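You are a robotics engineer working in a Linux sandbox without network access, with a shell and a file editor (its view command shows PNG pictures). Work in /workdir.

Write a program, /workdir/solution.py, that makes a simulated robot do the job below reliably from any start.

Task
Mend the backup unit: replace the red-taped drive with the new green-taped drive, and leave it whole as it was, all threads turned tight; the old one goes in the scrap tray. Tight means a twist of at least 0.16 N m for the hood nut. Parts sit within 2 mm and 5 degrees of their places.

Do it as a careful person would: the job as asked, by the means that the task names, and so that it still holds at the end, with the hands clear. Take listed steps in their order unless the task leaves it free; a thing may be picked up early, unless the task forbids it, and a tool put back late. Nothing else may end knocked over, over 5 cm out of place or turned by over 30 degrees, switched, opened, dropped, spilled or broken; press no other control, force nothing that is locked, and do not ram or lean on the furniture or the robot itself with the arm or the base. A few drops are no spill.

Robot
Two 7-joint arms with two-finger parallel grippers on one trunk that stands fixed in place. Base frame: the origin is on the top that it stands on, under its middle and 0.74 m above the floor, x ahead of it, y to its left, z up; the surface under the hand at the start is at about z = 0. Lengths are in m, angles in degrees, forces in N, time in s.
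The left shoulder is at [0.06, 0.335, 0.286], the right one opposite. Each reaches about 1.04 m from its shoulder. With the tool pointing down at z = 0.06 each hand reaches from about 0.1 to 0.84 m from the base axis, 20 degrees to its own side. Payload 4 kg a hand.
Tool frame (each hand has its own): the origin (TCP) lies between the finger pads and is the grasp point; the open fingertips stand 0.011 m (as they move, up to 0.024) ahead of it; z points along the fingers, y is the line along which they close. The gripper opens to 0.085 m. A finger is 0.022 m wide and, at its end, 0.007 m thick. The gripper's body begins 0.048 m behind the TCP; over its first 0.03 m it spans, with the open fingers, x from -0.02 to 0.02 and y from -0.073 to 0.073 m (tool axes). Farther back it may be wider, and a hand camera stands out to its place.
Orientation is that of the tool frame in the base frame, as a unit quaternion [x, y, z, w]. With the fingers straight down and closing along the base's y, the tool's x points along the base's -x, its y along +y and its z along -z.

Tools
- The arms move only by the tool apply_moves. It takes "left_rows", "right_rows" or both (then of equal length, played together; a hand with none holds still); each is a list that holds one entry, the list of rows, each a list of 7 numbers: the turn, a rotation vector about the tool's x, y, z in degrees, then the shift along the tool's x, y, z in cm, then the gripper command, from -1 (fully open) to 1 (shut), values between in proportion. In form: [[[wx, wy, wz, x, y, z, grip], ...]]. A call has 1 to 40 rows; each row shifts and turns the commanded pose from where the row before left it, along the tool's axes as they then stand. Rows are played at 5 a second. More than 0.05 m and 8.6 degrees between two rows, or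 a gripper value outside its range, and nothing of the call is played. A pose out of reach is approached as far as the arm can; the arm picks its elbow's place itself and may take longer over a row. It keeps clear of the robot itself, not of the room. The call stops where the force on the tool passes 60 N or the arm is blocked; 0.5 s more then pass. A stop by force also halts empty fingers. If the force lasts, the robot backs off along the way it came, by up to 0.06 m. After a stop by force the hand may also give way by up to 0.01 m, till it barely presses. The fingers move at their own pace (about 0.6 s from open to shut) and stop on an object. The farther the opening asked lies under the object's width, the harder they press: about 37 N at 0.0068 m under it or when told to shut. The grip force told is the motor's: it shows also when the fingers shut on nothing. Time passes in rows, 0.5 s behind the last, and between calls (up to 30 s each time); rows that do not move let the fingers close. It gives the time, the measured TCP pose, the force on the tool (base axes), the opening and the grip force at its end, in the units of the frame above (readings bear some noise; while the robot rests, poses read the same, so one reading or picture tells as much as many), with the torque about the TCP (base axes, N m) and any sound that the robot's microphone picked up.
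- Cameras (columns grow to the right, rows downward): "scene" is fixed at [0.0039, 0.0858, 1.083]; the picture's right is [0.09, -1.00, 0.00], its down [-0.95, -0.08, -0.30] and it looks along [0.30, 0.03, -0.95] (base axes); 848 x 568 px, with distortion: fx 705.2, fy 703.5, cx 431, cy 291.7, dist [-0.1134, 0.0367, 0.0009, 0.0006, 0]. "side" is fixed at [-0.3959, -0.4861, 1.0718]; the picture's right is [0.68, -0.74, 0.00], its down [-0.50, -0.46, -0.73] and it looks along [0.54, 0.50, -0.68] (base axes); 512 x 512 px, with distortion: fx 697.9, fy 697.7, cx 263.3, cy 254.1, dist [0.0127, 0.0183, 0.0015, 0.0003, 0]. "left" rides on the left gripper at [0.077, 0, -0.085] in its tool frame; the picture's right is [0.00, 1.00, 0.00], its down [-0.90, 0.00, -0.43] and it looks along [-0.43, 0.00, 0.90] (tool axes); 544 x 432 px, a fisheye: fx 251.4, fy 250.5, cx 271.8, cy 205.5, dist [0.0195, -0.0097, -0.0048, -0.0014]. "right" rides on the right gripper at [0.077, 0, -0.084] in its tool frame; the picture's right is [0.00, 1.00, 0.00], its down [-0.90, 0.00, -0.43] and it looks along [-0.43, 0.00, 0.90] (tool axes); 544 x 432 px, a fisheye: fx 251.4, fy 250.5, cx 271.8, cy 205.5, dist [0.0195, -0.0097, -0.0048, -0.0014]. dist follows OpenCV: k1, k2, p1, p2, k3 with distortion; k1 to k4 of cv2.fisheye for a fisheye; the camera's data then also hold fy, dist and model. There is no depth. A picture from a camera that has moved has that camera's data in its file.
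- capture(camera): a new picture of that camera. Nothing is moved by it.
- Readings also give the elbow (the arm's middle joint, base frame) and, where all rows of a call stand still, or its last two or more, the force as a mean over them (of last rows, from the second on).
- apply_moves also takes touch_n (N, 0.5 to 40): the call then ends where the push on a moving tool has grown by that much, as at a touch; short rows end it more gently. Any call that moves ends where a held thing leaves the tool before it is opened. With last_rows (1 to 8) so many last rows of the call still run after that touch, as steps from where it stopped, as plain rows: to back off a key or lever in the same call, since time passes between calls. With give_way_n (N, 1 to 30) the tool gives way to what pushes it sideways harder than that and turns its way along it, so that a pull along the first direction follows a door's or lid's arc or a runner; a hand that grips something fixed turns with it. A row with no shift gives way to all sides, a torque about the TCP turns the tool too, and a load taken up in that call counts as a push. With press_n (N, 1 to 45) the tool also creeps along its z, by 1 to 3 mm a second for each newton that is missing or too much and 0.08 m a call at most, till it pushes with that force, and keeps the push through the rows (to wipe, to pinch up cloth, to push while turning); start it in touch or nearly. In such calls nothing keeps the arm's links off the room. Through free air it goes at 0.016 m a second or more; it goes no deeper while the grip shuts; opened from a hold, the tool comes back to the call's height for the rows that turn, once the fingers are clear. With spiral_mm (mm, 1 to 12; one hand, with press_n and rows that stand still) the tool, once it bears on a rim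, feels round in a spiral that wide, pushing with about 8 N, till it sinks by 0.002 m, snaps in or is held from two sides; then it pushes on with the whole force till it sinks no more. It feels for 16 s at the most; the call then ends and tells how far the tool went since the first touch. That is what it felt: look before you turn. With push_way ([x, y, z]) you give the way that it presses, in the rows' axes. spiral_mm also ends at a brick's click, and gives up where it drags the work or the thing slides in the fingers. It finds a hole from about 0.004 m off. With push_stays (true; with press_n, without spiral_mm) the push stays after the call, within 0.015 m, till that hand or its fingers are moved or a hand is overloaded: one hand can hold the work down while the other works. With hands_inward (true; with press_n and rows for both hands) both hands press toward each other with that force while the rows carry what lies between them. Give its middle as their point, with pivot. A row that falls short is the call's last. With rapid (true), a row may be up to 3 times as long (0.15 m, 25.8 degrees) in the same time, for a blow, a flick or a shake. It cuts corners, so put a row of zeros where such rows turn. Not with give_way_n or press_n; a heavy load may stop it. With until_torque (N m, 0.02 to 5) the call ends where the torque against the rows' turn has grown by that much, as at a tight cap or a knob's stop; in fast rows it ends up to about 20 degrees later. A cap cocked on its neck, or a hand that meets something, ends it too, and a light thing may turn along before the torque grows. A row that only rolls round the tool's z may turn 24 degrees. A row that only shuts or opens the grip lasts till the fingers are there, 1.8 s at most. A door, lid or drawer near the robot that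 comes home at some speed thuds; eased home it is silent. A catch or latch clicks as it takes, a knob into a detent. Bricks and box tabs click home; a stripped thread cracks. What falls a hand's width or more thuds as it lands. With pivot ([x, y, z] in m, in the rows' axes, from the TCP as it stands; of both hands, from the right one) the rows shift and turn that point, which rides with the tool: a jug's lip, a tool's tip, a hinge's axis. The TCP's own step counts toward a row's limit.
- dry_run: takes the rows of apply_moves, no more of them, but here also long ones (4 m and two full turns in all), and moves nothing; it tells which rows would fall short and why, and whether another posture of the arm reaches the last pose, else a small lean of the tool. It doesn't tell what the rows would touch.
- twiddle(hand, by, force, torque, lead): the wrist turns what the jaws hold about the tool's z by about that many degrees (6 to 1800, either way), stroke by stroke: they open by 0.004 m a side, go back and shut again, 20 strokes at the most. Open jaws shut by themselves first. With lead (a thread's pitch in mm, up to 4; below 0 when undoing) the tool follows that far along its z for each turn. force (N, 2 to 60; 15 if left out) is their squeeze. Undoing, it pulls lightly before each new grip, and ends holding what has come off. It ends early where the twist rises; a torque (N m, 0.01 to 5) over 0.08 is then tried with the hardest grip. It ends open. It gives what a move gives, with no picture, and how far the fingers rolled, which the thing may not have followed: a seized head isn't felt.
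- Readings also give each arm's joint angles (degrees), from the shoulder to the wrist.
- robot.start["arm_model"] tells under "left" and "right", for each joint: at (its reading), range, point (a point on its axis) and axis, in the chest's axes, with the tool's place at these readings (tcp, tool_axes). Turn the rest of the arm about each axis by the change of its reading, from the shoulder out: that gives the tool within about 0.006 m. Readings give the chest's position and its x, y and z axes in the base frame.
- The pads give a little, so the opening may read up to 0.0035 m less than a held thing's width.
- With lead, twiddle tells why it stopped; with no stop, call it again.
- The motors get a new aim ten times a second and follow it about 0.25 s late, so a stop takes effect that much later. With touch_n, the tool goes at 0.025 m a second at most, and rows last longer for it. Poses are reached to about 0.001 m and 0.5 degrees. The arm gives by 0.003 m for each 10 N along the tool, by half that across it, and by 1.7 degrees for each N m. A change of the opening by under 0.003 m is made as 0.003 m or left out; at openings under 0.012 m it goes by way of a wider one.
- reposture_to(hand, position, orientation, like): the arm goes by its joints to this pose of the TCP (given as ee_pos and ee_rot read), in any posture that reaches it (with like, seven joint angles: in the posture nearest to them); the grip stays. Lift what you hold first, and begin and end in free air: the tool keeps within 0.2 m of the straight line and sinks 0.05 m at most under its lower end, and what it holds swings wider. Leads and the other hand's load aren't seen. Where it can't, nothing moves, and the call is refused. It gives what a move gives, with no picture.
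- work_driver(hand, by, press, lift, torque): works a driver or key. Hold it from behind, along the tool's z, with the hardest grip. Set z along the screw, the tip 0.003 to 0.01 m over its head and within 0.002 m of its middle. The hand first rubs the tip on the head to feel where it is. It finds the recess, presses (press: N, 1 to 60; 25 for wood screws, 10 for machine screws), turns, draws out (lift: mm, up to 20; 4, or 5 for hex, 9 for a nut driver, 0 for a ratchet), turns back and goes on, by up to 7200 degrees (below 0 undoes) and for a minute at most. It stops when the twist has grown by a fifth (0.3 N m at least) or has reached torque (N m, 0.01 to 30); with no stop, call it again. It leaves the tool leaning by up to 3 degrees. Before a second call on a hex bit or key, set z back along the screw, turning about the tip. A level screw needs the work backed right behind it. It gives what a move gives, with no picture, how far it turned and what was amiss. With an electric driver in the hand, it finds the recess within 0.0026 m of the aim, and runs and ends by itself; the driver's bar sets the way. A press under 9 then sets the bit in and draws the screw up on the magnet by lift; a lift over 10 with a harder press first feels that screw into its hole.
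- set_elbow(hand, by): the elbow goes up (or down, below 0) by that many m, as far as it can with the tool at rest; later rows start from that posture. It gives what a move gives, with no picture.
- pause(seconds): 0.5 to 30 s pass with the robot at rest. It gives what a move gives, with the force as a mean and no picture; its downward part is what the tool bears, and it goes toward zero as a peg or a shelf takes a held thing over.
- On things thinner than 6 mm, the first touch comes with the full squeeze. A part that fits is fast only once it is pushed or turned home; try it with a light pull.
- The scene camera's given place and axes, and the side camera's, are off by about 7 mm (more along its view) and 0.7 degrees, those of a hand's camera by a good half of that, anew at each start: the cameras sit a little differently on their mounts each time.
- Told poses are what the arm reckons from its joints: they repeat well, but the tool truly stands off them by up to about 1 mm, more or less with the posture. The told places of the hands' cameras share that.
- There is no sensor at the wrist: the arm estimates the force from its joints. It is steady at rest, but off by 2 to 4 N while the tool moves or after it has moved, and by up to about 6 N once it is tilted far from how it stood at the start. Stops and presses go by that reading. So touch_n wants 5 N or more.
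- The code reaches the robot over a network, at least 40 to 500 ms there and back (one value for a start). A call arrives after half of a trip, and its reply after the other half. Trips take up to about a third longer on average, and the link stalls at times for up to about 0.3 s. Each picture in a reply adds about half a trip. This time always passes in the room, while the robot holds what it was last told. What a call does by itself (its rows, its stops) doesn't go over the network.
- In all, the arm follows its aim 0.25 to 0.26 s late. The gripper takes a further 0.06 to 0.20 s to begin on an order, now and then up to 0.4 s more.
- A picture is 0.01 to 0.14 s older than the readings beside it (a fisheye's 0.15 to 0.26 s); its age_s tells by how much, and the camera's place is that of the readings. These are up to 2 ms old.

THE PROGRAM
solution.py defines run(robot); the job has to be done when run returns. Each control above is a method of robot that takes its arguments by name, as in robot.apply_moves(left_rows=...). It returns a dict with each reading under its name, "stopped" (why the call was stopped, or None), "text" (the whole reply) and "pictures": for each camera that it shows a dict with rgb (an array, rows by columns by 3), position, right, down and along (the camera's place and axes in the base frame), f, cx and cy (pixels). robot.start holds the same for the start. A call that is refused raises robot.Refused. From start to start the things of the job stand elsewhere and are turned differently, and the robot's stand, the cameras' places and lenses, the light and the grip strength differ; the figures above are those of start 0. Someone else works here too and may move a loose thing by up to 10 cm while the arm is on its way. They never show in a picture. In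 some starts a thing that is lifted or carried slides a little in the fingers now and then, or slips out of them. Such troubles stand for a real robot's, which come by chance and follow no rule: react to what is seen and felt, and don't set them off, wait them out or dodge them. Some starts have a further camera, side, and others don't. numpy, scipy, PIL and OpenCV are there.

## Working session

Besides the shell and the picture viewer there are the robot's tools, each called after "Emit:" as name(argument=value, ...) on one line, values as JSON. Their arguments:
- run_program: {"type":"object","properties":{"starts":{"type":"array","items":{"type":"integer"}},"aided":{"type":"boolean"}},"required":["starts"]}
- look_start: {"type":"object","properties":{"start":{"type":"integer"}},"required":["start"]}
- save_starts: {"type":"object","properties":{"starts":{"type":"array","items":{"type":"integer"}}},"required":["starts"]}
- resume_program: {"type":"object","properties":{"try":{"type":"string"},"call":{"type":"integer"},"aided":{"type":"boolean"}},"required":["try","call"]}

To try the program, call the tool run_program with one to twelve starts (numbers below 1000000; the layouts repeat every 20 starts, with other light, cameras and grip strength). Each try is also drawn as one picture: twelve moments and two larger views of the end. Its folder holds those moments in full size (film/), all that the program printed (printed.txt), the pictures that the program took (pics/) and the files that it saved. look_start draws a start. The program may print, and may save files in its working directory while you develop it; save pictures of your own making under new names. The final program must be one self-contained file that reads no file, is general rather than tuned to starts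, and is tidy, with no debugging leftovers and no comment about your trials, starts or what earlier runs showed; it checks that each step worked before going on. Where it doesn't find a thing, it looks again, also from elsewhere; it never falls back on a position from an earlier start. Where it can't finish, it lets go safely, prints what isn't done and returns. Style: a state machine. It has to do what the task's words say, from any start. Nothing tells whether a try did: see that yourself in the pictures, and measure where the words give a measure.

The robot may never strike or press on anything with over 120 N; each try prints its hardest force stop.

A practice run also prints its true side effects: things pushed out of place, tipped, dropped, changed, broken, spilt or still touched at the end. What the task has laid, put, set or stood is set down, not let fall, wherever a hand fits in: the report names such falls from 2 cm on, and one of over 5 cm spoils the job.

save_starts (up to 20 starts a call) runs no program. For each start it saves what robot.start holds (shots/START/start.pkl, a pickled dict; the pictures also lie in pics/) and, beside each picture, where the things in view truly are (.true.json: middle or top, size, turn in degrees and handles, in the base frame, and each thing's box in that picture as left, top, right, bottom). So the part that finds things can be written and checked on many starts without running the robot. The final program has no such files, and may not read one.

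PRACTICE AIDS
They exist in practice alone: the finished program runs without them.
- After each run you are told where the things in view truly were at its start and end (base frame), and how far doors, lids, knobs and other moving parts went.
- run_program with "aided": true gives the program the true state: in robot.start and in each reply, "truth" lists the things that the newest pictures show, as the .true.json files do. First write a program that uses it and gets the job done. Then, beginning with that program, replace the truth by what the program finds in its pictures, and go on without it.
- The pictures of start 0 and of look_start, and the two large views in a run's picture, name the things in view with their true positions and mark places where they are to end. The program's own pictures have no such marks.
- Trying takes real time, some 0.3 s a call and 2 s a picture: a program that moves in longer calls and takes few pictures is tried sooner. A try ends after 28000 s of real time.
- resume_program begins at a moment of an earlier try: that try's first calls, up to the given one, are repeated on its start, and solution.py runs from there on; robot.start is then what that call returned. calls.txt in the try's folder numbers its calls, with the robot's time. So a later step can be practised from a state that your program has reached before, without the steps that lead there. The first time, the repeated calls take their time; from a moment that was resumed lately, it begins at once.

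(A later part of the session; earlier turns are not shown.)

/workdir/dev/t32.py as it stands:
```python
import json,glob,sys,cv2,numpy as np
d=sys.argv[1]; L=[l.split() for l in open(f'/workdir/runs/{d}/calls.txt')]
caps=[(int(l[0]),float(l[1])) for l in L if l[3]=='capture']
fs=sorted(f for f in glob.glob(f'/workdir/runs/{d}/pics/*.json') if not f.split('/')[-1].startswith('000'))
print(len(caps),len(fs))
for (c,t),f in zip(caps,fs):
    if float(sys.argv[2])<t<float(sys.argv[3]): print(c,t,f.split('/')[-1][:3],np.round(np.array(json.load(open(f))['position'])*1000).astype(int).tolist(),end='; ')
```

Emit:
run_program(starts=[200,201,203,206,207,209,212,214,215,216,217,218])

```text
start 200: the program ran to its end; ended at 1454 s after 441 calls; force stops 0; side effects: none; picture: runs/038_start200/film.png
truly, at the start (base frame, m): black hood middle [0.29, 0.15, 0.123], turned -90.0 degrees; green-taped drive middle [0.325, 0.0, 0.058], turned -90.0 degrees; hood nut middle [0.29, 0.216, 0.141], turned -90.0 degrees; hood nut middle [0.29, 0.084, 0.141], turned -90.0 degrees; scrap top [0.325, -0.135, 0.012], turned -90.0 degrees; scrap tray middle [0.325, -0.135, 0.026], turned -90.0 degrees; rumpled work t-shirt middle [0.592, -0.057, 0.044], its own corners (two of the hem, then the upper outer ends) [[0.498, -0.065, 0.003], [0.602, -0.039, 0.002], [0.511, -0.186, 0.012], [0.523, 0.002, 0.001]], the middle of its top edge [0.702, -0.089, 0.005], 12% lying open; backup unit case middle [0.29, 0.15, 0.077], turned -90.0 degrees; teal work board middle [0.345, 0.15, 0.019], turned -90.0 degrees; drive leaflet middle [0.624, 0.362, 0.133], turned -93.0 degrees
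truly, at the end (base frame, m): black hood middle [0.29, 0.149, 0.123], turned -90.0 degrees; green-taped drive middle [0.29, 0.135, 0.07], turned -90.0 degrees; hood nut middle [0.289, 0.216, 0.141], turned -124.0 degrees; hood nut middle [0.29, 0.084, 0.141], turned 127.0 degrees; red-taped drive middle [0.326, -0.145, 0.017], turned 69.0 degrees; scrap top [0.325, -0.135, 0.012], turned -90.0 degrees; scrap tray middle [0.325, -0.135, 0.026], turned -90.0 degrees; rumpled work t-shirt middle [0.592, -0.057, 0.044], its own corners (two of the hem, then the upper outer ends) [[0.498, -0.065, 0.003], [0.602, -0.039, 0.002], [0.511, -0.186, 0.012], [0.523, 0.002, 0.001]], the middle of its top edge [0.702, -0.089, 0.005], 12% lying open; backup unit case middle [0.29, 0.15, 0.077], turned -90.0 degrees; folded work t-shirt middle [0.394, -0.439, 0.029], turned -89.0 degrees; folded work t-shirt middle [0.411, -0.434, 0.009], turned -91.0 degrees; teal work board middle [0.345, 0.15, 0.019], turned -90.0 degrees
The backup unit is mended.

start 201: the program ran to its end; ended at 1551 s after 462 calls; force stops 0; side effects: none; picture: runs/038_start201/film.png
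truly, at the start (base frame, m): black hood middle [0.29, 0.2, 0.123], turned -90.0 degrees; green-taped drive middle [0.325, 0.05, 0.058], turned -90.0 degrees; hood nut middle [0.29, 0.266, 0.141], turned -90.0 degrees; hood nut middle [0.29, 0.134, 0.141], turned -90.0 degrees; scrap top [0.325, -0.085, 0.012], turned -90.0 degrees; drive leaflet middle [0.6, 0.445, 0.133], turned -89.0 degrees; backup unit case middle [0.29, 0.2, 0.077], turned -90.0 degrees; scrap tray middle [0.325, -0.085, 0.026], turned -90.0 degrees; teal work board middle [0.345, 0.2, 0.019], turned -90.0 degrees; rumpled work t-shirt middle [0.592, -0.007, 0.044], its own corners (two of the hem, then the upper outer ends) [[0.498, -0.015, 0.003], [0.602, 0.011, 0.002], [0.511, -0.136, 0.012], [0.523, 0.052, 0.001]], the middle of its top edge [0.702, -0.039, 0.005], 12% lying open
truly, at the end (base frame, m): black hood middle [0.29, 0.2, 0.123], turned -90.0 degrees; green-taped drive middle [0.29, 0.185, 0.07], turned -90.0 degrees; hood nut middle [0.29, 0.266, 0.141], turned -145.0 degrees; hood nut middle [0.29, 0.134, 0.141], turned 113.0 degrees; red-taped drive middle [0.325, -0.096, 0.017], turned 69.0 degrees; scrap top [0.325, -0.085, 0.012], turned -90.0 degrees; scrap tray middle [0.325, -0.085, 0.026], turned -90.0 degrees; rumpled work t-shirt middle [0.592, -0.007, 0.044], its own corners (two of the hem, then the upper outer ends) [[0.498, -0.015, 0.003], [0.602, 0.011, 0.002], [0.511, -0.136, 0.012], [0.523, 0.052, 0.001]], the middle of its top edge [0.702, -0.039, 0.005], 12% lying open; folded work t-shirt middle [0.394, -0.389, 0.029], turned -89.0 degrees; backup unit case middle [0.29, 0.2, 0.077], turned -90.0 degrees; folded work t-shirt middle [0.411, -0.384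, 0.009], turned -91.0 degrees; teal work board middle [0.345, 0.2, 0.019], turned -90.0 degrees
The backup unit is mended.

start 203: the program ran to its end; ended at 1491 s after 478 calls; force stops 0; side effects: none; picture: runs/038_start203/film.png
truly, at the start (base frame, m): black hood middle [0.29, 0.1, 0.123], turned -90.0 degrees; green-taped drive middle [0.325, -0.05, 0.058], turned -90.0 degrees; hood nut middle [0.29, 0.166, 0.141], turned -90.0 degrees; hood nut middle [0.29, 0.034, 0.141], turned -90.0 degrees; scrap top [0.325, -0.185, 0.012], turned -90.0 degrees; drive leaflet middle [0.609, 0.269, 0.133], turned -90.0 degrees; scrap tray middle [0.325, -0.185, 0.026], turned -90.0 degrees; backup unit case middle [0.29, 0.1, 0.077], turned -90.0 degrees; rumpled work t-shirt middle [0.592, -0.107, 0.044], its own corners (two of the hem, then the upper outer ends) [[0.498, -0.115, 0.003], [0.602, -0.089, 0.002], [0.511, -0.236, 0.012], [0.523, -0.048, 0.001]], the middle of its top edge [0.702, -0.139, 0.005], 12% lying open; teal work board middle [0.345, 0.1, 0.019], turned -90.0 degrees
truly, at the end (base frame, m): black hood middle [0.289, 0.1, 0.123], turned -90.0 degrees; green-taped drive middle [0.29, 0.085, 0.07], turned -90.0 degrees; hood nut middle [0.29, 0.166, 0.141], turned -123.0 degrees; hood nut middle [0.29, 0.034, 0.141], turned -127.0 degrees; red-taped drive middle [0.324, -0.195, 0.017], turned 68.0 degrees; scrap top [0.325, -0.185, 0.012], turned -90.0 degrees; scrap tray middle [0.325, -0.185, 0.026], turned -90.0 degrees; rumpled work t-shirt middle [0.592, -0.107, 0.044], its own corners (two of the hem, then the upper outer ends) [[0.498, -0.115, 0.003], [0.602, -0.089, 0.002], [0.511, -0.236, 0.012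], [0.523, -0.048, 0.001]], the middle of its top edge [0.702, -0.139, 0.005], 12% lying open; backup unit case middle [0.29, 0.1, 0.077], turned -90.0 degrees; folded work t-shirt middle [0.394, -0.489, 0.029], turned -89.0 degrees; folded work t-shirt middle [0.411, -0.484, 0.009], turned -91.0 degrees; teal work board middle [0.345, 0.1, 0.019], turned -90.0 degrees
fit bar: the retaining bar has been moved
The backup unit is mended.

start 206: the program ran to its end; ended at 1711 s after 502 calls; force stops 0; side effects: none; picture: runs/038_start206/film.png
truly, at the start (base frame, m): black hood middle [0.24, 0.15, 0.123], turned -90.0 degrees; green-taped drive middle [0.275, 0.0, 0.058], turned -90.0 degrees; hood nut middle [0.24, 0.216, 0.141], turned -90.0 degrees; hood nut middle [0.24, 0.084, 0.141], turned -90.0 degrees; scrap top [0.275, -0.135, 0.012], turned -90.0 degrees; drive leaflet middle [0.565, 0.335, 0.133], turned -94.0 degrees; backup unit case middle [0.24, 0.15, 0.077], turned -90.0 degrees; teal work board middle [0.295, 0.15, 0.019], turned -90.0 degrees; rumpled work t-shirt middle [0.542, -0.057, 0.044], its own corners (two of the hem, then the upper outer ends) [[0.448, -0.065, 0.003], [0.552, -0.039, 0.002], [0.461, -0.186, 0.012], [0.473, 0.002, 0.001]], the middle of its top edge [0.652, -0.089, 0.005], 12% lying open; scrap tray middle [0.275, -0.135, 0.026], turned -90.0 degrees
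truly, at the end (base frame, m): black hood middle [0.24, 0.15, 0.123], turned -90.0 degrees; green-taped drive middle [0.24, 0.135, 0.07], turned -90.0 degrees; hood nut middle [0.24, 0.216, 0.141], turned -125.0 degrees; hood nut middle [0.24, 0.084, 0.141], turned 114.0 degrees; red-taped drive middle [0.275, -0.124, 0.017], turned -81.0 degrees; scrap top [0.275, -0.135, 0.012], turned -90.0 degrees; scrap tray middle [0.275, -0.135, 0.026], turned -90.0 degrees; rumpled work t-shirt middle [0.542, -0.057, 0.044], its own corners (two of the hem, then the upper outer ends) [[0.448, -0.065, 0.003], [0.552, -0.039, 0.002], [0.461, -0.186, 0.012], [0.473, 0.002, 0.001]], the middle of its top edge [0.652, -0.089, 0.005], 12% lying open; backup unit case middle [0.24, 0.15, 0.077], turned -90.0 degrees; teal work board middle [0.295, 0.15, 0.019], turned -90.0 degrees; folded work t-shirt middle [0.344, -0.439, 0.029], turned -89.0 degrees; folded work t-shirt middle [0.361, -0.434, 0.009], turned -91.0 degrees
fit new drive: the green-taped drive does not go in
The backup unit is mended.

start 207: the program ran to its end; ended at 1575 s after 480 calls; force stops 0; side effects: none; picture: runs/038_start207/film.png
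truly, at the start (base frame, m): black hood middle [0.29, 0.0, 0.123], turned -90.0 degrees; green-taped drive middle [0.325, -0.15, 0.058], turned -90.0 degrees; hood nut middle [0.29, 0.066, 0.141], turned -90.0 degrees; hood nut middle [0.29, -0.066, 0.141], turned -90.0 degrees; scrap top [0.325, -0.285, 0.012], turned -90.0 degrees; backup unit case middle [0.29, 0.0, 0.077], turned -90.0 degrees; scrap tray middle [0.325, -0.285, 0.026], turned -90.0 degrees; teal work board middle [0.345, 0.0, 0.019], turned -90.0 degrees; rumpled work t-shirt middle [0.592, -0.207, 0.044], its own corners (two of the hem, then the upper outer ends) [[0.498, -0.215, 0.003], [0.602, -0.189, 0.002], [0.511, -0.336, 0.012], [0.523, -0.148, 0.001]], the middle of its top edge [0.702, -0.239, 0.005], 12% lying open; drive leaflet middle [0.627, 0.183, 0.133], turned -90.0 degrees
truly, at the end (base frame, m): black hood middle [0.29, 0.0, 0.123], turned -90.0 degrees; green-taped drive middle [0.29, -0.015, 0.07], turned -90.0 degrees; hood nut middle [0.29, 0.066, 0.141], turned -114.0 degrees; hood nut middle [0.29, -0.066, 0.141], turned -128.0 degrees; red-taped drive middle [0.326, -0.296, 0.017], turned 70.0 degrees; scrap top [0.325, -0.285, 0.012], turned -90.0 degrees; scrap tray middle [0.325, -0.285, 0.026], turned -90.0 degrees; rumpled work t-shirt middle [0.592, -0.207, 0.044], its own corners (two of the hem, then the upper outer ends) [[0.498, -0.215, 0.003], [0.602, -0.189, 0.002], [0.511, -0.336, 0.012], [0.523, -0.148, 0.001]], the middle of its top edge [0.702, -0.239, 0.005], 12% lying open; folded work t-shirt middle [0.394, -0.589, 0.029], turned -89.0 degrees; backup unit case middle [0.29, 0.0, 0.077], turned -90.0 degrees; folded work t-shirt middle [0.411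, -0.584, 0.009], turned -91.0 degrees; teal work board middle [0.345, 0.0, 0.019], turned -90.0 degrees
fit hood: the hood has been moved
The backup unit is mended.

start 209: the program ran to its end; ended at 1486 s after 466 calls; force stops 0; side effects: none; picture: runs/038_start209/film.png
truly, at the start (base frame, m): black hood middle [0.29, 0.1, 0.123], turned -90.0 degrees; green-taped drive middle [0.325, -0.05, 0.058], turned -90.0 degrees; hood nut middle [0.29, 0.166, 0.141], turned -90.0 degrees; hood nut middle [0.29, 0.034, 0.141], turned -90.0 degrees; scrap top [0.325, -0.185, 0.012], turned -90.0 degrees; drive leaflet middle [0.632, 0.233, 0.133], turned -89.0 degrees; rumpled work t-shirt middle [0.592, -0.107, 0.044], its own corners (two of the hem, then the upper outer ends) [[0.498, -0.115, 0.003], [0.602, -0.089, 0.002], [0.511, -0.236, 0.012], [0.523, -0.048, 0.001]], the middle of its top edge [0.702, -0.139, 0.005], 12% lying open; scrap tray middle [0.325, -0.185, 0.026], turned -90.0 degrees; backup unit case middle [0.29, 0.1, 0.077], turned -90.0 degrees; teal work board middle [0.345, 0.1, 0.019], turned -90.0 degrees
truly, at the end (base frame, m): black hood middle [0.29, 0.1, 0.123], turned -90.0 degrees; green-taped drive middle [0.29, 0.085, 0.07], turned -90.0 degrees; hood nut middle [0.29, 0.166, 0.141], turned -132.0 degrees; hood nut middle [0.29, 0.034, 0.141], turned -129.0 degrees; red-taped drive middle [0.326, -0.194, 0.017], turned 69.0 degrees; scrap top [0.325, -0.185, 0.012], turned -90.0 degrees; scrap tray middle [0.325, -0.185, 0.026], turned -90.0 degrees; rumpled work t-shirt middle [0.592, -0.107, 0.044], its own corners (two of the hem, then the upper outer ends) [[0.498, -0.115, 0.003],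 [0.602, -0.089, 0.002], [0.511, -0.236, 0.012], [0.523, -0.048, 0.001]], the middle of its top edge [0.702, -0.139, 0.005], 12% lying open; backup unit case middle [0.29, 0.1, 0.077], turned -90.0 degrees; folded work t-shirt middle [0.394, -0.489, 0.029], turned -89.0 degrees; folded work t-shirt middle [0.411, -0.484, 0.009], turned -91.0 degrees; teal work board middle [0.345, 0.1, 0.019], turned -90.0 degrees
The backup unit is mended.

start 212: the program ran to its end; ended at 1523 s after 466 calls; force stops 0; side effects: none; picture: runs/038_start212/film.png
truly, at the start (base frame, m): black hood middle [0.24, 0.15, 0.123], turned -90.0 degrees; green-taped drive middle [0.275, 0.0, 0.058], turned -90.0 degrees; hood nut middle [0.24, 0.216, 0.141], turned -90.0 degrees; hood nut middle [0.24, 0.084, 0.141], turned -90.0 degrees; scrap top [0.275, -0.135, 0.012], turned -90.0 degrees; rumpled work t-shirt middle [0.542, -0.057, 0.044], its own corners (two of the hem, then the upper outer ends) [[0.448, -0.065, 0.003], [0.552, -0.039, 0.002], [0.461, -0.186, 0.012], [0.473, 0.002, 0.001]], the middle of its top edge [0.652, -0.089, 0.005], 12% lying open; scrap tray middle [0.275, -0.135, 0.026], turned -90.0 degrees; backup unit case middle [0.24, 0.15, 0.077], turned -90.0 degrees; teal work board middle [0.295, 0.15, 0.019], turned -90.0 degrees; drive leaflet middle [0.572, 0.268, 0.133], turned -88.0 degrees
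truly, at the end (base frame, m): black hood middle [0.24, 0.151, 0.123], turned -90.0 degrees; green-taped drive middle [0.24, 0.135, 0.07], turned -90.0 degrees; hood nut middle [0.24, 0.216, 0.141], turned -125.0 degrees; hood nut middle [0.24, 0.084, 0.141], turned 111.0 degrees; red-taped drive middle [0.274, -0.125, 0.017], turned -81.0 degrees; scrap top [0.275, -0.135, 0.012], turned -90.0 degrees; scrap tray middle [0.275, -0.135, 0.026], turned -90.0 degrees; rumpled work t-shirt middle [0.542, -0.057, 0.044], its own corners (two of the hem, then the upper outer ends) [[0.448, -0.065, 0.003], [0.552, -0.039, 0.002], [0.461, -0.186, 0.012], [0.473, 0.002, 0.001]], the middle of its top edge [0.652, -0.089, 0.005], 12% lying open; backup unit case middle [0.24, 0.15, 0.077], turned -90.0 degrees; teal work board middle [0.295, 0.15, 0.019], turned -90.0 degrees; folded work t-shirt middle [0.344, -0.439, 0.029], turned -89.0 degrees; folded work t-shirt middle [0.361, -0.434, 0.009], turned -91.0 degrees
The backup unit is mended.

start 214: the program ran to its end; ended at 1475 s after 444 calls; force stops 0; side effects: none; picture: runs/038_start214/film.png
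truly, at the start (base frame, m): black hood middle [0.24, 0.05, 0.123], turned -90.0 degrees; green-taped drive middle [0.275, -0.1, 0.058], turned -90.0 degrees; hood nut middle [0.24, 0.116, 0.141], turned -90.0 degrees; hood nut middle [0.24, -0.016, 0.141], turned -90.0 degrees; scrap top [0.275, -0.235, 0.012], turned -90.0 degrees; rumpled work t-shirt middle [0.542, -0.157, 0.044], its own corners (two of the hem, then the upper outer ends) [[0.448, -0.165, 0.003], [0.552, -0.139, 0.002], [0.461, -0.286, 0.012], [0.473, -0.098, 0.001]], the middle of its top edge [0.652, -0.189, 0.005], 12% lying open; drive leaflet middle [0.582, 0.214, 0.133], turned -89.0 degrees; scrap tray middle [0.275, -0.235, 0.026], turned -90.0 degrees; backup unit case middle [0.24, 0.05, 0.077], turned -90.0 degrees; teal work board middle [0.295, 0.05, 0.019], turned -90.0 degrees
truly, at the end (base frame, m): black hood middle [0.24, 0.05, 0.123], turned -90.0 degrees; green-taped drive middle [0.24, 0.035, 0.07], turned -90.0 degrees; hood nut middle [0.24, 0.116, 0.141], turned -128.0 degrees; hood nut middle [0.24, -0.016, 0.141], turned -130.0 degrees; red-taped drive middle [0.275, -0.228, 0.017], turned -81.0 degrees; scrap top [0.275, -0.235, 0.012], turned -90.0 degrees; scrap tray middle [0.275, -0.235, 0.026], turned -90.0 degrees; rumpled work t-shirt middle [0.542, -0.157, 0.044], its own corners (two of the hem, then the upper outer ends) [[0.448, -0.165, 0.003], [0.552, -0.139, 0.002], [0.461, -0.286, 0.012], [0.473, -0.098, 0.001]], the middle of its top edge [0.652, -0.189, 0.005], 12% lying open; backup unit case middle [0.24, 0.05, 0.077], turned -90.0 degrees; teal work board middle [0.295, 0.05, 0.019], turned -90.0 degrees; folded work t-shirt middle [0.344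, -0.539, 0.029], turned -89.0 degrees; folded work t-shirt middle [0.361, -0.534, 0.009], turned -91.0 degrees
The backup unit is mended.

start 215: the program ran to its end; ended at 1498 s after 444 calls; force stops 0; side effects: none; picture: runs/038_start215/film.png
truly, at the start (base frame, m): black hood middle [0.24, 0.1, 0.123], turned -90.0 degrees; green-taped drive middle [0.275, -0.05, 0.058], turned -90.0 degrees; hood nut middle [0.24, 0.166, 0.141], turned -90.0 degrees; hood nut middle [0.24, 0.034, 0.141], turned -90.0 degrees; scrap top [0.275, -0.185, 0.012], turned -90.0 degrees; rumpled work t-shirt middle [0.542, -0.107, 0.044], its own corners (two of the hem, then the upper outer ends) [[0.448, -0.115, 0.003], [0.552, -0.089, 0.002], [0.461, -0.236, 0.012], [0.473, -0.048, 0.001]], the middle of its top edge [0.652, -0.139, 0.005], 12% lying open; drive leaflet middle [0.565, 0.214, 0.133], turned -86.0 degrees; teal work board middle [0.295, 0.1, 0.019], turned -90.0 degrees; backup unit case middle [0.24, 0.1, 0.077], turned -90.0 degrees; scrap tray middle [0.275, -0.185, 0.026], turned -90.0 degrees
truly, at the end (base frame, m): black hood middle [0.24, 0.101, 0.123], turned -90.0 degrees; green-taped drive middle [0.24, 0.085, 0.07], turned -90.0 degrees; hood nut middle [0.24, 0.166, 0.141], turned -123.0 degrees; hood nut middle [0.24, 0.034, 0.141], turned 56.0 degrees; red-taped drive middle [0.275, -0.183, 0.017], turned -80.0 degrees; scrap top [0.275, -0.185, 0.012], turned -90.0 degrees; scrap tray middle [0.275, -0.185, 0.026], turned -90.0 degrees; rumpled work t-shirt middle [0.542, -0.107, 0.044], its own corners (two of the hem, then the upper outer ends) [[0.448, -0.115, 0.003], [0.552, -0.089, 0.002], [0.461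, -0.236, 0.012], [0.473, -0.048, 0.001]], the middle of its top edge [0.652, -0.139, 0.005], 12% lying open; backup unit case middle [0.24, 0.1, 0.077], turned -90.0 degrees; folded work t-shirt middle [0.344, -0.489, 0.029], turned -89.0 degrees; teal work board middle [0.295, 0.1, 0.019], turned -90.0 degrees; folded work t-shirt middle [0.361, -0.484, 0.009], turned -91.0 degrees
The backup unit is mended.

start 216: the program ran to its end; ended at 1602 s after 466 calls; force stops 0; side effects: none; picture: runs/038_start216/film.png
truly, at the start (base frame, m): black hood middle [0.29, 0.15, 0.123], turned -90.0 degrees; green-taped drive middle [0.325, 0.0, 0.058], turned -90.0 degrees; hood nut middle [0.29, 0.216, 0.141], turned -90.0 degrees; hood nut middle [0.29, 0.084, 0.141], turned -90.0 degrees; scrap top [0.325, -0.135, 0.012], turned -90.0 degrees; backup unit case middle [0.29, 0.15, 0.077], turned -90.0 degrees; scrap tray middle [0.325, -0.135, 0.026], turned -90.0 degrees; teal work board middle [0.345, 0.15, 0.019], turned -90.0 degrees; rumpled work t-shirt middle [0.592, -0.057, 0.044], its own corners (two of the hem, then the upper outer ends) [[0.498, -0.065, 0.003], [0.602, -0.039, 0.002], [0.511, -0.186, 0.012], [0.523, 0.002, 0.001]], the middle of its top edge [0.702, -0.089, 0.005], 12% lying open; drive leaflet middle [0.62, 0.321, 0.133], turned -89.0 degrees
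truly, at the end (base frame, m): black hood middle [0.29, 0.15, 0.123], turned -90.0 degrees; green-taped drive middle [0.29, 0.135, 0.07], turned -90.0 degrees; hood nut middle [0.29, 0.216, 0.141], turned -122.0 degrees; hood nut middle [0.29, 0.084, 0.141], turned 118.0 degrees; red-taped drive middle [0.324, -0.146, 0.017], turned 68.0 degrees; scrap top [0.325, -0.135, 0.012], turned -90.0 degrees; scrap tray middle [0.325, -0.135, 0.026], turned -90.0 degrees; rumpled work t-shirt middle [0.592, -0.057, 0.044], its own corners (two of the hem, then the upper outer ends) [[0.498, -0.065, 0.003], [0.602, -0.039, 0.002], [0.511, -0.186, 0.012], [0.523, 0.002, 0.001]], the middle of its top edge [0.702, -0.089, 0.005], 12% lying open; folded work t-shirt middle [0.394, -0.439, 0.029], turned -89.0 degrees; backup unit case middle [0.29, 0.15, 0.077], turned -90.0 degrees; folded work t-shirt middle [0.411, -0.434, 0.009], turned -91.0 degrees; teal work board middle [0.345, 0.15, 0.019], turned -90.0 degrees
The backup unit is mended.

start 217: the program ran to its end; ended at 1515 s after 468 calls; force stops 0; side effects: none; picture: runs/038_start217/film.png
truly, at the start (base frame, m): black hood middle [0.29, 0.1, 0.123], turned -90.0 degrees; green-taped drive middle [0.325, -0.05, 0.058], turned -90.0 degrees; hood nut middle [0.29, 0.166, 0.141], turned -90.0 degrees; hood nut middle [0.29, 0.034, 0.141], turned -90.0 degrees; scrap top [0.325, -0.185, 0.012], turned -90.0 degrees; backup unit case middle [0.29, 0.1, 0.077], turned -90.0 degrees; drive leaflet middle [0.615, 0.337, 0.133], turned -87.0 degrees; scrap tray middle [0.325, -0.185, 0.026], turned -90.0 degrees; teal work board middle [0.345, 0.1, 0.019], turned -90.0 degrees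; rumpled work t-shirt middle [0.592, -0.107, 0.044], its own corners (two of the hem, then the upper outer ends) [[0.498, -0.115, 0.003], [0.602, -0.089, 0.002], [0.511, -0.236, 0.012], [0.523, -0.048, 0.001]], the middle of its top edge [0.702, -0.139, 0.005], 12% lying open
truly, at the end (base frame, m): black hood middle [0.29, 0.1, 0.123], turned -90.0 degrees; green-taped drive middle [0.29, 0.085, 0.07], turned -90.0 degrees; hood nut middle [0.29, 0.166, 0.141], turned -122.0 degrees; hood nut middle [0.29, 0.034, 0.141], turned -125.0 degrees; red-taped drive middle [0.325, -0.195, 0.017], turned 68.0 degrees; scrap top [0.325, -0.185, 0.012], turned -90.0 degrees; scrap tray middle [0.325, -0.185, 0.026], turned -90.0 degrees; rumpled work t-shirt middle [0.592, -0.107, 0.044], its own corners (two of the hem, then the upper outer ends) [[0.498, -0.115, 0.003], [0.602, -0.089, 0.002], [0.511, -0.236, 0.012], [0.523, -0.048, 0.001]], the middle of its top edge [0.702, -0.139, 0.005], 12% lying open; backup unit case middle [0.29, 0.1, 0.077], turned -90.0 degrees; folded work t-shirt middle [0.394, -0.489, 0.029], turned -89.0 degrees; folded work t-shirt middle [0.411, -0.484, 0.009], turned -91.0 degrees; teal work board middle [0.345, 0.1, 0.019], turned -90.0 degrees
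The backup unit is mended.

start 218: the program ran to its end; ended at 1497 s after 459 calls; force stops 0; side effects: none; picture: runs/038_start218/film.png
truly, at the start (base frame, m): black hood middle [0.29, 0.15, 0.123], turned -90.0 degrees; green-taped drive middle [0.325, 0.0, 0.058], turned -90.0 degrees; hood nut middle [0.29, 0.216, 0.141], turned -90.0 degrees; hood nut middle [0.29, 0.084, 0.141], turned -90.0 degrees; scrap top [0.288, -0.092, 0.012], turned 9.0 degrees; scrap tray middle [0.288, -0.092, 0.026], turned 9.0 degrees; backup unit case middle [0.29, 0.15, 0.077], turned -90.0 degrees; teal work board middle [0.345, 0.15, 0.019], turned -90.0 degrees; rumpled work t-shirt middle [0.592, -0.057, 0.044], its own corners (two of the hem, then the upper outer ends) [[0.498, -0.065, 0.003], [0.602, -0.039, 0.002], [0.511, -0.186, 0.012], [0.523, 0.002, 0.001]], the middle of its top edge [0.702, -0.089, 0.005], 12% lying open; drive leaflet middle [0.617, 0.304, 0.133], turned -87.0 degrees
truly, at the end (base frame, m): black hood middle [0.29, 0.15, 0.123], turned -90.0 degrees; green-taped drive middle [0.29, 0.135, 0.07], turned -90.0 degrees; hood nut middle [0.289, 0.216, 0.141], turned -124.0 degrees; hood nut middle [0.29, 0.084, 0.141], turned -124.0 degrees; red-taped drive middle [0.278, -0.093, 0.017], turned -17.0 degrees; scrap top [0.288, -0.092, 0.012], turned 9.0 degrees; scrap tray middle [0.288, -0.092, 0.026], turned 9.0 degrees; backup unit case middle [0.29, 0.15, 0.077], turned -90.0 degrees; teal work board middle [0.345, 0.15, 0.019], turned -90.0 degrees; rumpled work t-shirt middle [0.592, -0.057, 0.044], its own corners (two of the hem, then the upper outer ends) [[0.498, -0.065, 0.003], [0.602, -0.039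, 0.002], [0.511, -0.186, 0.012], [0.523, 0.002, 0.001]], the middle of its top edge [0.702, -0.089, 0.005], 12% lying open
The backup unit is mended.
```

```bash
cd /workdir && python3 dev/t32.py 038_start206 790 1060; echo; awk '$2>800 && $2<1010 {printf "%s:%d%s ", $1,$2,substr($4,1,1)}' runs/038_start206/calls.txt
```

```text
137 137
200 795.2 229 [239, 211, 191]; 203 799.8 233 [239, 211, 313]; 205 807.9 235 [274, -197, 248]; 212 827.0 242 [274, -153, 205]; 214 830.0 244 [274, -63, 205]; 216 833.3 246 [273, -153, 204]; 218 836.4 248 [273, -64, 204]; 220 839.5 251 [274, -18, 266]; 222 842.6 253 [274, 72, 267]; 226 846.2 257 [274, 76, 224]; 233 855.7 264 [274, 77, 179]; 236 861.0 267 [238, 213, 310]; 239 865.7 270 [238, 213, 275]; 242 885.1 274 [240, 213, 273]; 244 887.8 276 [239, 213, 311]; 247 892.8 279 [238, 213, 272]; 250 912.3 282 [239, 218, 270]; 252 915.2 284 [239, 213, 311]; 259 924.8 291 [238, 213, 245]; 262 931.3 295 [235, 210, 239]; 263 931.9 296 [235, 210, 239]; 267 938.0 300 [234, 330, 232]; 273 947.8 306 [234, 247, 268]; 275 950.8 308 [235, 338, 267]; 277 954.0 310 [234, 245, 268]; 279 957.1 312 [235, 335, 268]; 283 960.7 316 [234, 341, 224]; 289 969.4 322 [234, 342, 179]; 292 974.7 325 [238, 213, 310]; 297 984.6 331 [237, 213, 191]; 301 990.9 335 [240, 117, 279]; 303 993.9 337 [240, 206, 279]; 310 1007.4 344 [239, 118, 280]; 312 1010.5 346 [240, 208, 279]; 314 1015.4 348 [286, 150, 284]; 316 1020.3 350 [239, 196, 285]; 318 1025.0 352 [388, -42, 205]; 320 1028.1 354 [388, 50, 204]; 324 1032.1 358 [388, 54, 162]; 328 1037.9 363 [388, 53, 118]; 331 1043.6 366 [239, 226, 274]; 338 1053.7 373 [238, 226, 230]; 342 1059.5 377 [240, 132, 291]; 
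204:807a 205:807c 206:810a 207:812a 208:817a 209:818a 210:820a 211:826a 212:827c 213:829a 214:830c 215:833a 216:833c 217:836a 218:836c 219:839a 220:839c 221:842a 222:842c 223:843d 224:843d 225:845a 226:846c 227:849a 228:850a 229:851a 230:852a 231:853a 232:855a 233:855c 234:857a 235:860a 236:861c 237:864a 238:865a 239:865c 240:883a 241:884a 242:885c 243:887a 244:887c 245:891a 246:892a 247:892c 248:910a 249:911a 250:912c 251:914a 252:915c 253:918a 254:919a 255:920a 256:921a 257:922a 258:924a 259:924c 260:929a 261:930a 262:931c 263:931c 264:932d 265:934a 266:937a 267:938c 268:939a 269:942a 270:943a 271:945a 272:947a 273:947c 274:950a 275:950c 276:953a 277:954c 278:956a 279:957c 280:957d 281:958d 282:960a 283:960c 284:963a 285:964a 286:966a 287:967a 288:969a 289:969c 290:971a 291:974a 292:974c 293:978a 294:979a 295:980a 296:984a 297:984c 298:986a 299:987a 300:990a 301:990c 302:993a 303:993c 304:997a 305:999a 306:1001a 307:1003a 308:1004a 309:1007a 310:1007c 
```

View /workdir/runs/038_start206/film.png

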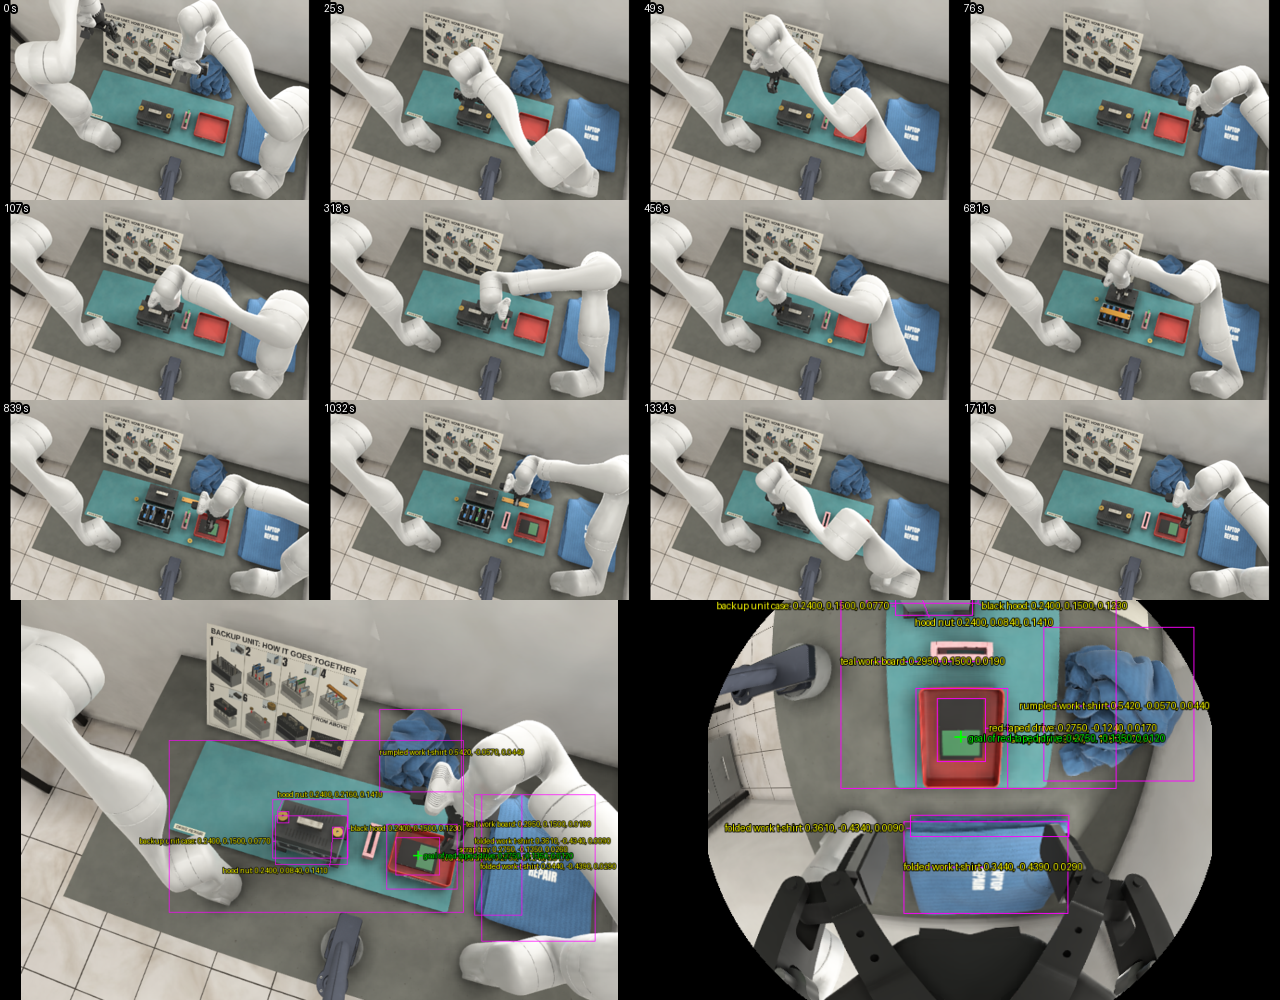

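```bash
cd /workdir && md5sum solution.py final_038.py && wc -l solution.py && python3 -m py_compile solution.py && echo compiled && grep -nE "open\(|pickle|truth|np\.load|imread|imwrite|\.save\(" solution.py; ls runs | grep ^038; for d in runs/038_*; do echo "== $d"; cat $d/printed.txt | tail -8; done
```

```text
cfba729a055d0a24a3f20b506e80ebc9  solution.py
cfba729a055d0a24a3f20b506e80ebc9  final_038.py
1975 solution.py
compiled
038_start200
038_start201
038_start203
038_start206
038_start207
038_start209
038_start212
038_start214
038_start215
038_start216
038_start217
038_start218
== runs/038_start200
The backup unit is mended.
== runs/038_start201
The backup unit is mended.
== runs/038_start203
fit bar: the retaining bar has been moved
The backup unit is mended.
== runs/038_start206
fit new drive: the green-taped drive does not go in
The backup unit is mended.
== runs/038_start207
fit hood: the hood has been moved
The backup unit is mended.
== runs/038_start209
The backup unit is mended.
== runs/038_start212
The backup unit is mended.
== runs/038_start214
The backup unit is mended.
== runs/038_start215
The backup unit is mended.
== runs/038_start216
The backup unit is mended.
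== runs/038_start217
The backup unit is mended.
== runs/038_start218
The backup unit is mended.
```

```bash
cd /workdir && grep -niE "start [0-9]|trial|earlier run|debug|TODO|practice" solution.py | head; sed -n 1,60p solution.py
```

```text
"""Mend the backup unit: swap the red-taped drive for the green-taped one.

One arm does the work, guided by its hand camera. Every part is a small model of
painted faces and boxes: the faces are fitted to pictures to get the part's pose,
the boxes keep grasps and paths clear. A state machine takes the unit apart and
puts it together; each state looks first, so it can be entered again after a mishap.

Poses are 4 x 4 matrices in metres. A part's frame has its origin under the middle
of its foot, z up, and y along the line on which the fingers close on it.
"""
import itertools
from contextlib import suppress
from enum import Enum, auto

import cv2
import numpy as np
from scipy.optimize import least_squares
from scipy.spatial.transform import Rotation

MM = 0.001
UP = np.array([0.0, 0.0, 1.0])

BOARD_TOP = 8 * MM
STUD_X = 66 * MM
STUD_TOP = 145 * MM
BAY_FLOOR = 20 * MM
BAR_SEAT = 120 * MM
HOOD_SEAT = 86 * MM
NUT_SEAT = 133 * MM
NUT_HEIGHT = 16 * MM
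DRIVE_LENGTH = 100 * MM
TRAY_FLOOR = 4 * MM


class Mishap(Exception):
    """A step did not work, so its state has to look again and try anew."""


class OutOfReach(Mishap):
    """The arm stopped short of a pose that it cannot take."""


# ---------------------------------------------------------------- poses and boxes

def shift(x=0.0, y=0.0, z=0.0):
    pose = np.eye(4)
    pose[:3, 3] = x, y, z
    return pose


def turn(axis, degrees):
    pose = np.eye(4)
    pose[:3, :3] = Rotation.from_euler(axis, degrees, degrees=True).as_matrix()
    return pose


def upright(x, y, z, degrees):
    return shift(x, y, z) @ turn('z', degrees)
```

```bash
cd /workdir && ls runs/038_start206 | head -20; wc -l runs/038_start206/calls.txt; sed -n 245,310p runs/038_start206/calls.txt | cut -c1-260
```

```text
calls.txt
film
film.png
pics
printed.txt
solution.py
502 runs/038_start206/calls.txt
245 891.1 s apply_moves
246 892.5 s apply_moves
247 892.8 s capture
248 910.5 s apply_moves
249 911.9 s apply_moves
250 912.3 s capture
251 914.8 s apply_moves
252 915.2 s capture
253 918.5 s apply_moves
254 919.5 s apply_moves
255 920.6 s apply_moves
256 921.6 s apply_moves
257 922.6 s apply_moves
258 924.5 s apply_moves
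259 924.8 s capture
260 929.6 s apply_moves
261 930.9 s apply_moves
262 931.3 s capture
263 931.9 s capture
264 932.6 s dry_run
265 934.0 s apply_moves
266 937.7 s apply_moves
267 938.0 s capture
268 939.9 s apply_moves
269 942.1 s apply_moves
270 943.4 s apply_moves
271 945.0 s apply_moves
272 947.4 s apply_moves
273 947.8 s capture
274 950.5 s apply_moves
275 950.8 s capture
276 953.6 s apply_moves
277 954.0 s capture
278 956.8 s apply_moves
279 957.1 s capture
280 957.8 s dry_run
281 958.1 s dry_run
282 960.4 s apply_moves
283 960.7 s capture
284 963.9 s apply_moves
285 964.9 s apply_moves
286 966.0 s apply_moves
287 967.1 s apply_moves
288 969.0 s apply_moves
289 969.4 s capture
290 971.1 s apply_moves
291 974.4 s apply_moves
292 974.7 s capture
293 978.1 s apply_moves
294 979.1 s apply_moves
295 980.1 s apply_moves
296 984.2 s apply_moves
297 984.6 s capture
298 986.3 s apply_moves
299 987.9 s apply_moves
300 990.5 s apply_moves
301 990.9 s capture
302 993.6 s apply_moves
303 993.9 s capture
304 997.0 s apply_moves
305 999.8 s apply_moves
306 1001.9 s apply_moves
307 1003.3 s apply_moves
308 1004.6 s apply_moves
309 1007.0 s apply_moves
310 1007.4 s capture
```

```bash
cd /workdir && grep -nE "^\s*(def|class) " solution.py | sed -n 1,220p
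```

```text
35:class Mishap(Exception):
39:class OutOfReach(Mishap):
45:def shift(x=0.0, y=0.0, z=0.0):
51:def turn(axis, degrees):
57:def upright(x, y, z, degrees):
61:def raised(pose, by):
65:def nudges(steps):
75:def step_of(pose):
79:def spread(x, y, z, about_x, about_y, about_z):
84:def inverse(pose):
88:def rotated(pose, vectors):
92:def placed(pose, points):
96:def normalised(vectors):
100:def heading(pose):
104:def facing(tool):
109:def lean(pose):
114:def wrapped(degrees, middle=0.0):
118:def apart(a, b):
126:class Boxes:
129:    def __init__(self, frames, halves):
134:    def of(cls, *spans):
139:    def __add__(self, other):
142:    def at(self, pose):
145:    def corners(self):
149:    def bottom(self):
152:    def covers(self, points):
157:    def gap(self, other):
172:    def depth(self, origin, rays):
187:def fingertip(opening):
192:def hand_boxes(opening):
208:class Face:
211:    def __init__(self, paint, middle, normal, area, inside, rim, outward, weight, key, sharp):
217:    def rectangle(cls, paint, span, side, weight=1.0, key=False, sharp=True, corner=2.0):
225:        def cells(length, step):
241:    def disc(cls, paint, x, z, radius, side, weight=1.0, key=False, count=32):
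250:    def hole(cls, x, z, radius, side):
257:    def at(self, pose):
263:class Model:
269:    def __init__(self, faces, boxes, rests=(np.eye(4),), twins=(np.eye(4),), is_round=False):
288:    def middle_at(self, pose):
291:    def top_at(self, pose):
294:    def resting(self, rest, degrees, level):
303:def flipped(height):
307:def drive_model(tape):
321:def nut_model():
333:def hood_model():
345:def bar_model():
355:def tray_model():
362:def rim_model():
382:class Grip:
388:    def __init__(self, x, z, pitch, width, opening, across=0):
411:def ramp(values, zero, one):
415:def paint_maps(rgb):
424:    def tint(middle, width, least):
442:def told_camera(picture):
448:class View:
451:    def __init__(self, picture, carrier, mount):
461:    def origin(self):
464:    def bend(self, angle):
473:    def project(self, points):
479:    def rays(self, pixels):
486:    def mask(self, boxes):
493:    def lookup(self, points):
502:    def bare(self, points):
507:    def colours(self, pixels):
510:    def blobs(self, paint, most=40):
519:def evidence(model, poses, views):
532:def outline_match(model, poses, views):
550:def pivot_of(model, pose, views):
555:def climb(score, pivot, pose, width, rounds=9, tries=120):
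571:def fit_outline(model, guess, views, width):
582:def find_edges(model, pose, view, reach):
620:def fit_edges(model, pose, views, width, prior):
647:def guesses(model, views, level, stances):
667:def best_apart(model, poses, views, count):
681:def quality_of(fit):
685:def refine(model, guess, views, width):
698:def refine_tilt(model, guess, views, width):
705:def settled(model, pose, levels):
716:def calibrated(mount, unit, sightings):
723:    def poses(state):
727:    def misses(state):
738:def nut_sightings(unit, view):
748:class Board:
756:    def __init__(self, unit, views):
775:    def room_at(self, points):
780:    def overhang(self, points):
785:    def surrounds(self, points):
790:    def inward(self, point):
795:    def roomiest(self):
814:def from_shoulder(tool, side='right'):
818:def stretch(tool):
822:def bearing(tool, side='right'):
827:def in_reach(tool, spare=0.0):
834:def within_reach(tool, spare=10 * MM):
842:def column(foot, height):
848:class Arm:
851:    def __init__(self, robot, side):
859:    def read(self, reply):
866:    def order(self, control, **arguments):
872:    def unwind(self, tool):
879:    def come_free(self):
885:    def path(self, targets, stride):
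903:    def rows(self, targets, stride):
909:    def play(self, rows, **options):
925:    def go(self, *targets, stride=FAST):
938:    def settle(self, target):
947:    def feel(self, target, stride=GENTLE, force=TOUCH):
951:    def press(self, force, rows, **options):
954:    def open_to(self, opening):
958:    def can_reach(self, tool):
964:    def heard(self, sound):
967:    def look(self):
989:class Part:
992:    def __init__(self, name, model, grips=()):
997:    def middle(self):
1000:    def offset(self, pose):
1006:    def tilt(self):
1010:class Hold:
1013:    def __init__(self, part, pose, grip, side=0):
1018:    def tool_for(self, goal):
1021:    def fills(self, opening):
1025:    def suits(self, goal):
1030:    def room(self, tool, obstacles):
1037:class Bench:
1040:    def __init__(self, arm):
1054:    def others(self, part):
1058:    def solids(self, but=None):
1064:    def obstacles(self, but=None):
1067:    def hand(self):
1073:    def clear_above(self, tool):
1080:    def travel(self, target):
1093:    def look(self, subject=None):
1101:    def look_at(self, point, subject=None, swing=0, height=None, back=30 * MM):
1116:    def notice_changes(self, view, subject):
1124:    def on_unit(self, part):
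1127:    def top_of(self, part, pose):
1130:    def find(self, part, width=RESTING):
1141:    def still_there(self, part):
1152:    def lookouts(self, hint):
1159:    def search(self, part, hint=None):
1175:    def ground(self, point):
1181:    def ledges(self, part):
1188:    def at_rest(self, part, pose):
1195:    def plausible(self, part, pose):
1205:    def propped(self, part, pose):
1210:    def guesses(self, part, views, stances, near):
1226:    def candidates(self, part, sources, views, near=None):
1244:    def close_looks(self, part, pose):
1249:    def examine(self, part, pose):
1257:    def gauge(self, width):
1269:    def spots(self, part, near, rests=(np.eye(4),)):
1285:    def holds(self, part, pose, top_only=False, room=SNUG):
1301:    def moves(self, part, holds, goals, room):
1314:    def plan(self, part, goals, room, stances=(np.eye(4),), top_only=False):
1325:    def can_stand_up(self, part, pose):
1330:    def plan_move(self, part):
1339:    def plan_as_it_lies(self, nut):
1346:    def plan_clearing(self, part):
1361:    def way_out(self, part, way):
1375:    def pushers(self, part, way, length):
1388:    def plan_push(self, part):
1403:    def hover(self, hold):
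1407:    def approach(self, hold):
1414:    def check_grip(self, hold):
1419:    def take(self, hold):
1430:    def lift(self):
1435:    def release(self, opening=None):
1440:    def withdraw(self):
1444:    def touch_down(self, tool):
1453:    def set_down(self, goal):
1464:    def move_to_board(self, part):
1480:    def push(self, part):
1489:    def fetch(self, part, goals, top_only):
1501:    def fit(self, part, entry, home):
1516:    def sink(self, tool, home):
1541:class State(Enum):
1561:class Job:
1564:    def __init__(self, robot):
1570:    def run(self):
1589:    def words(state):
1594:    def get_ready(self):
1607:    def board_middle(self):
1617:    def find_unit(self):
1631:    def place_unit(self, unit, closed=True):
1643:    def calibrate_camera(self):
1657:    def survey_board(self):
1676:    def handy(self, part, spot, spare):
1686:    def put_aside(self, part):
1695:    def stands_aside(self, part):
1699:    def remove_nut(self, nut):
1708:    def reach_round(self, nut, height):
1716:    def twist(self, tool, by, torque):
1722:    def pulls_free(self, hold):
1730:    def unscrew(self, nut):
1745:    def remove_right_nut(self):
1748:    def remove_left_nut(self):
1751:    def remove_hood(self):
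1755:    def remove_bar(self):
1762:    def measure_case(self):
1772:    def tray_floor(self):
1776:    def in_tray(self):
1780:    def find_bay(self):
1794:    def scrap_old_drive(self):
1806:    def move_old_drive(self):
1826:    def tipping_arcs(self):
1846:    def tip_into_tray(self):
1869:    def seated(self, part, height=1.5 * MM):
1875:    def fit(self, part, entry, home):
1888:    def fit_new_drive(self):
1905:    def fit_bar(self):
1909:    def fit_hood(self):
1912:    def tighten(self, tool):
1921:    def fit_nut(self, nut):
1933:    def fit_left_nut(self):
1936:    def fit_right_nut(self):
1939:    def check_result(self):
1945:    def recover(self):
1962:    def leave(self):
1974:def run(robot):
```

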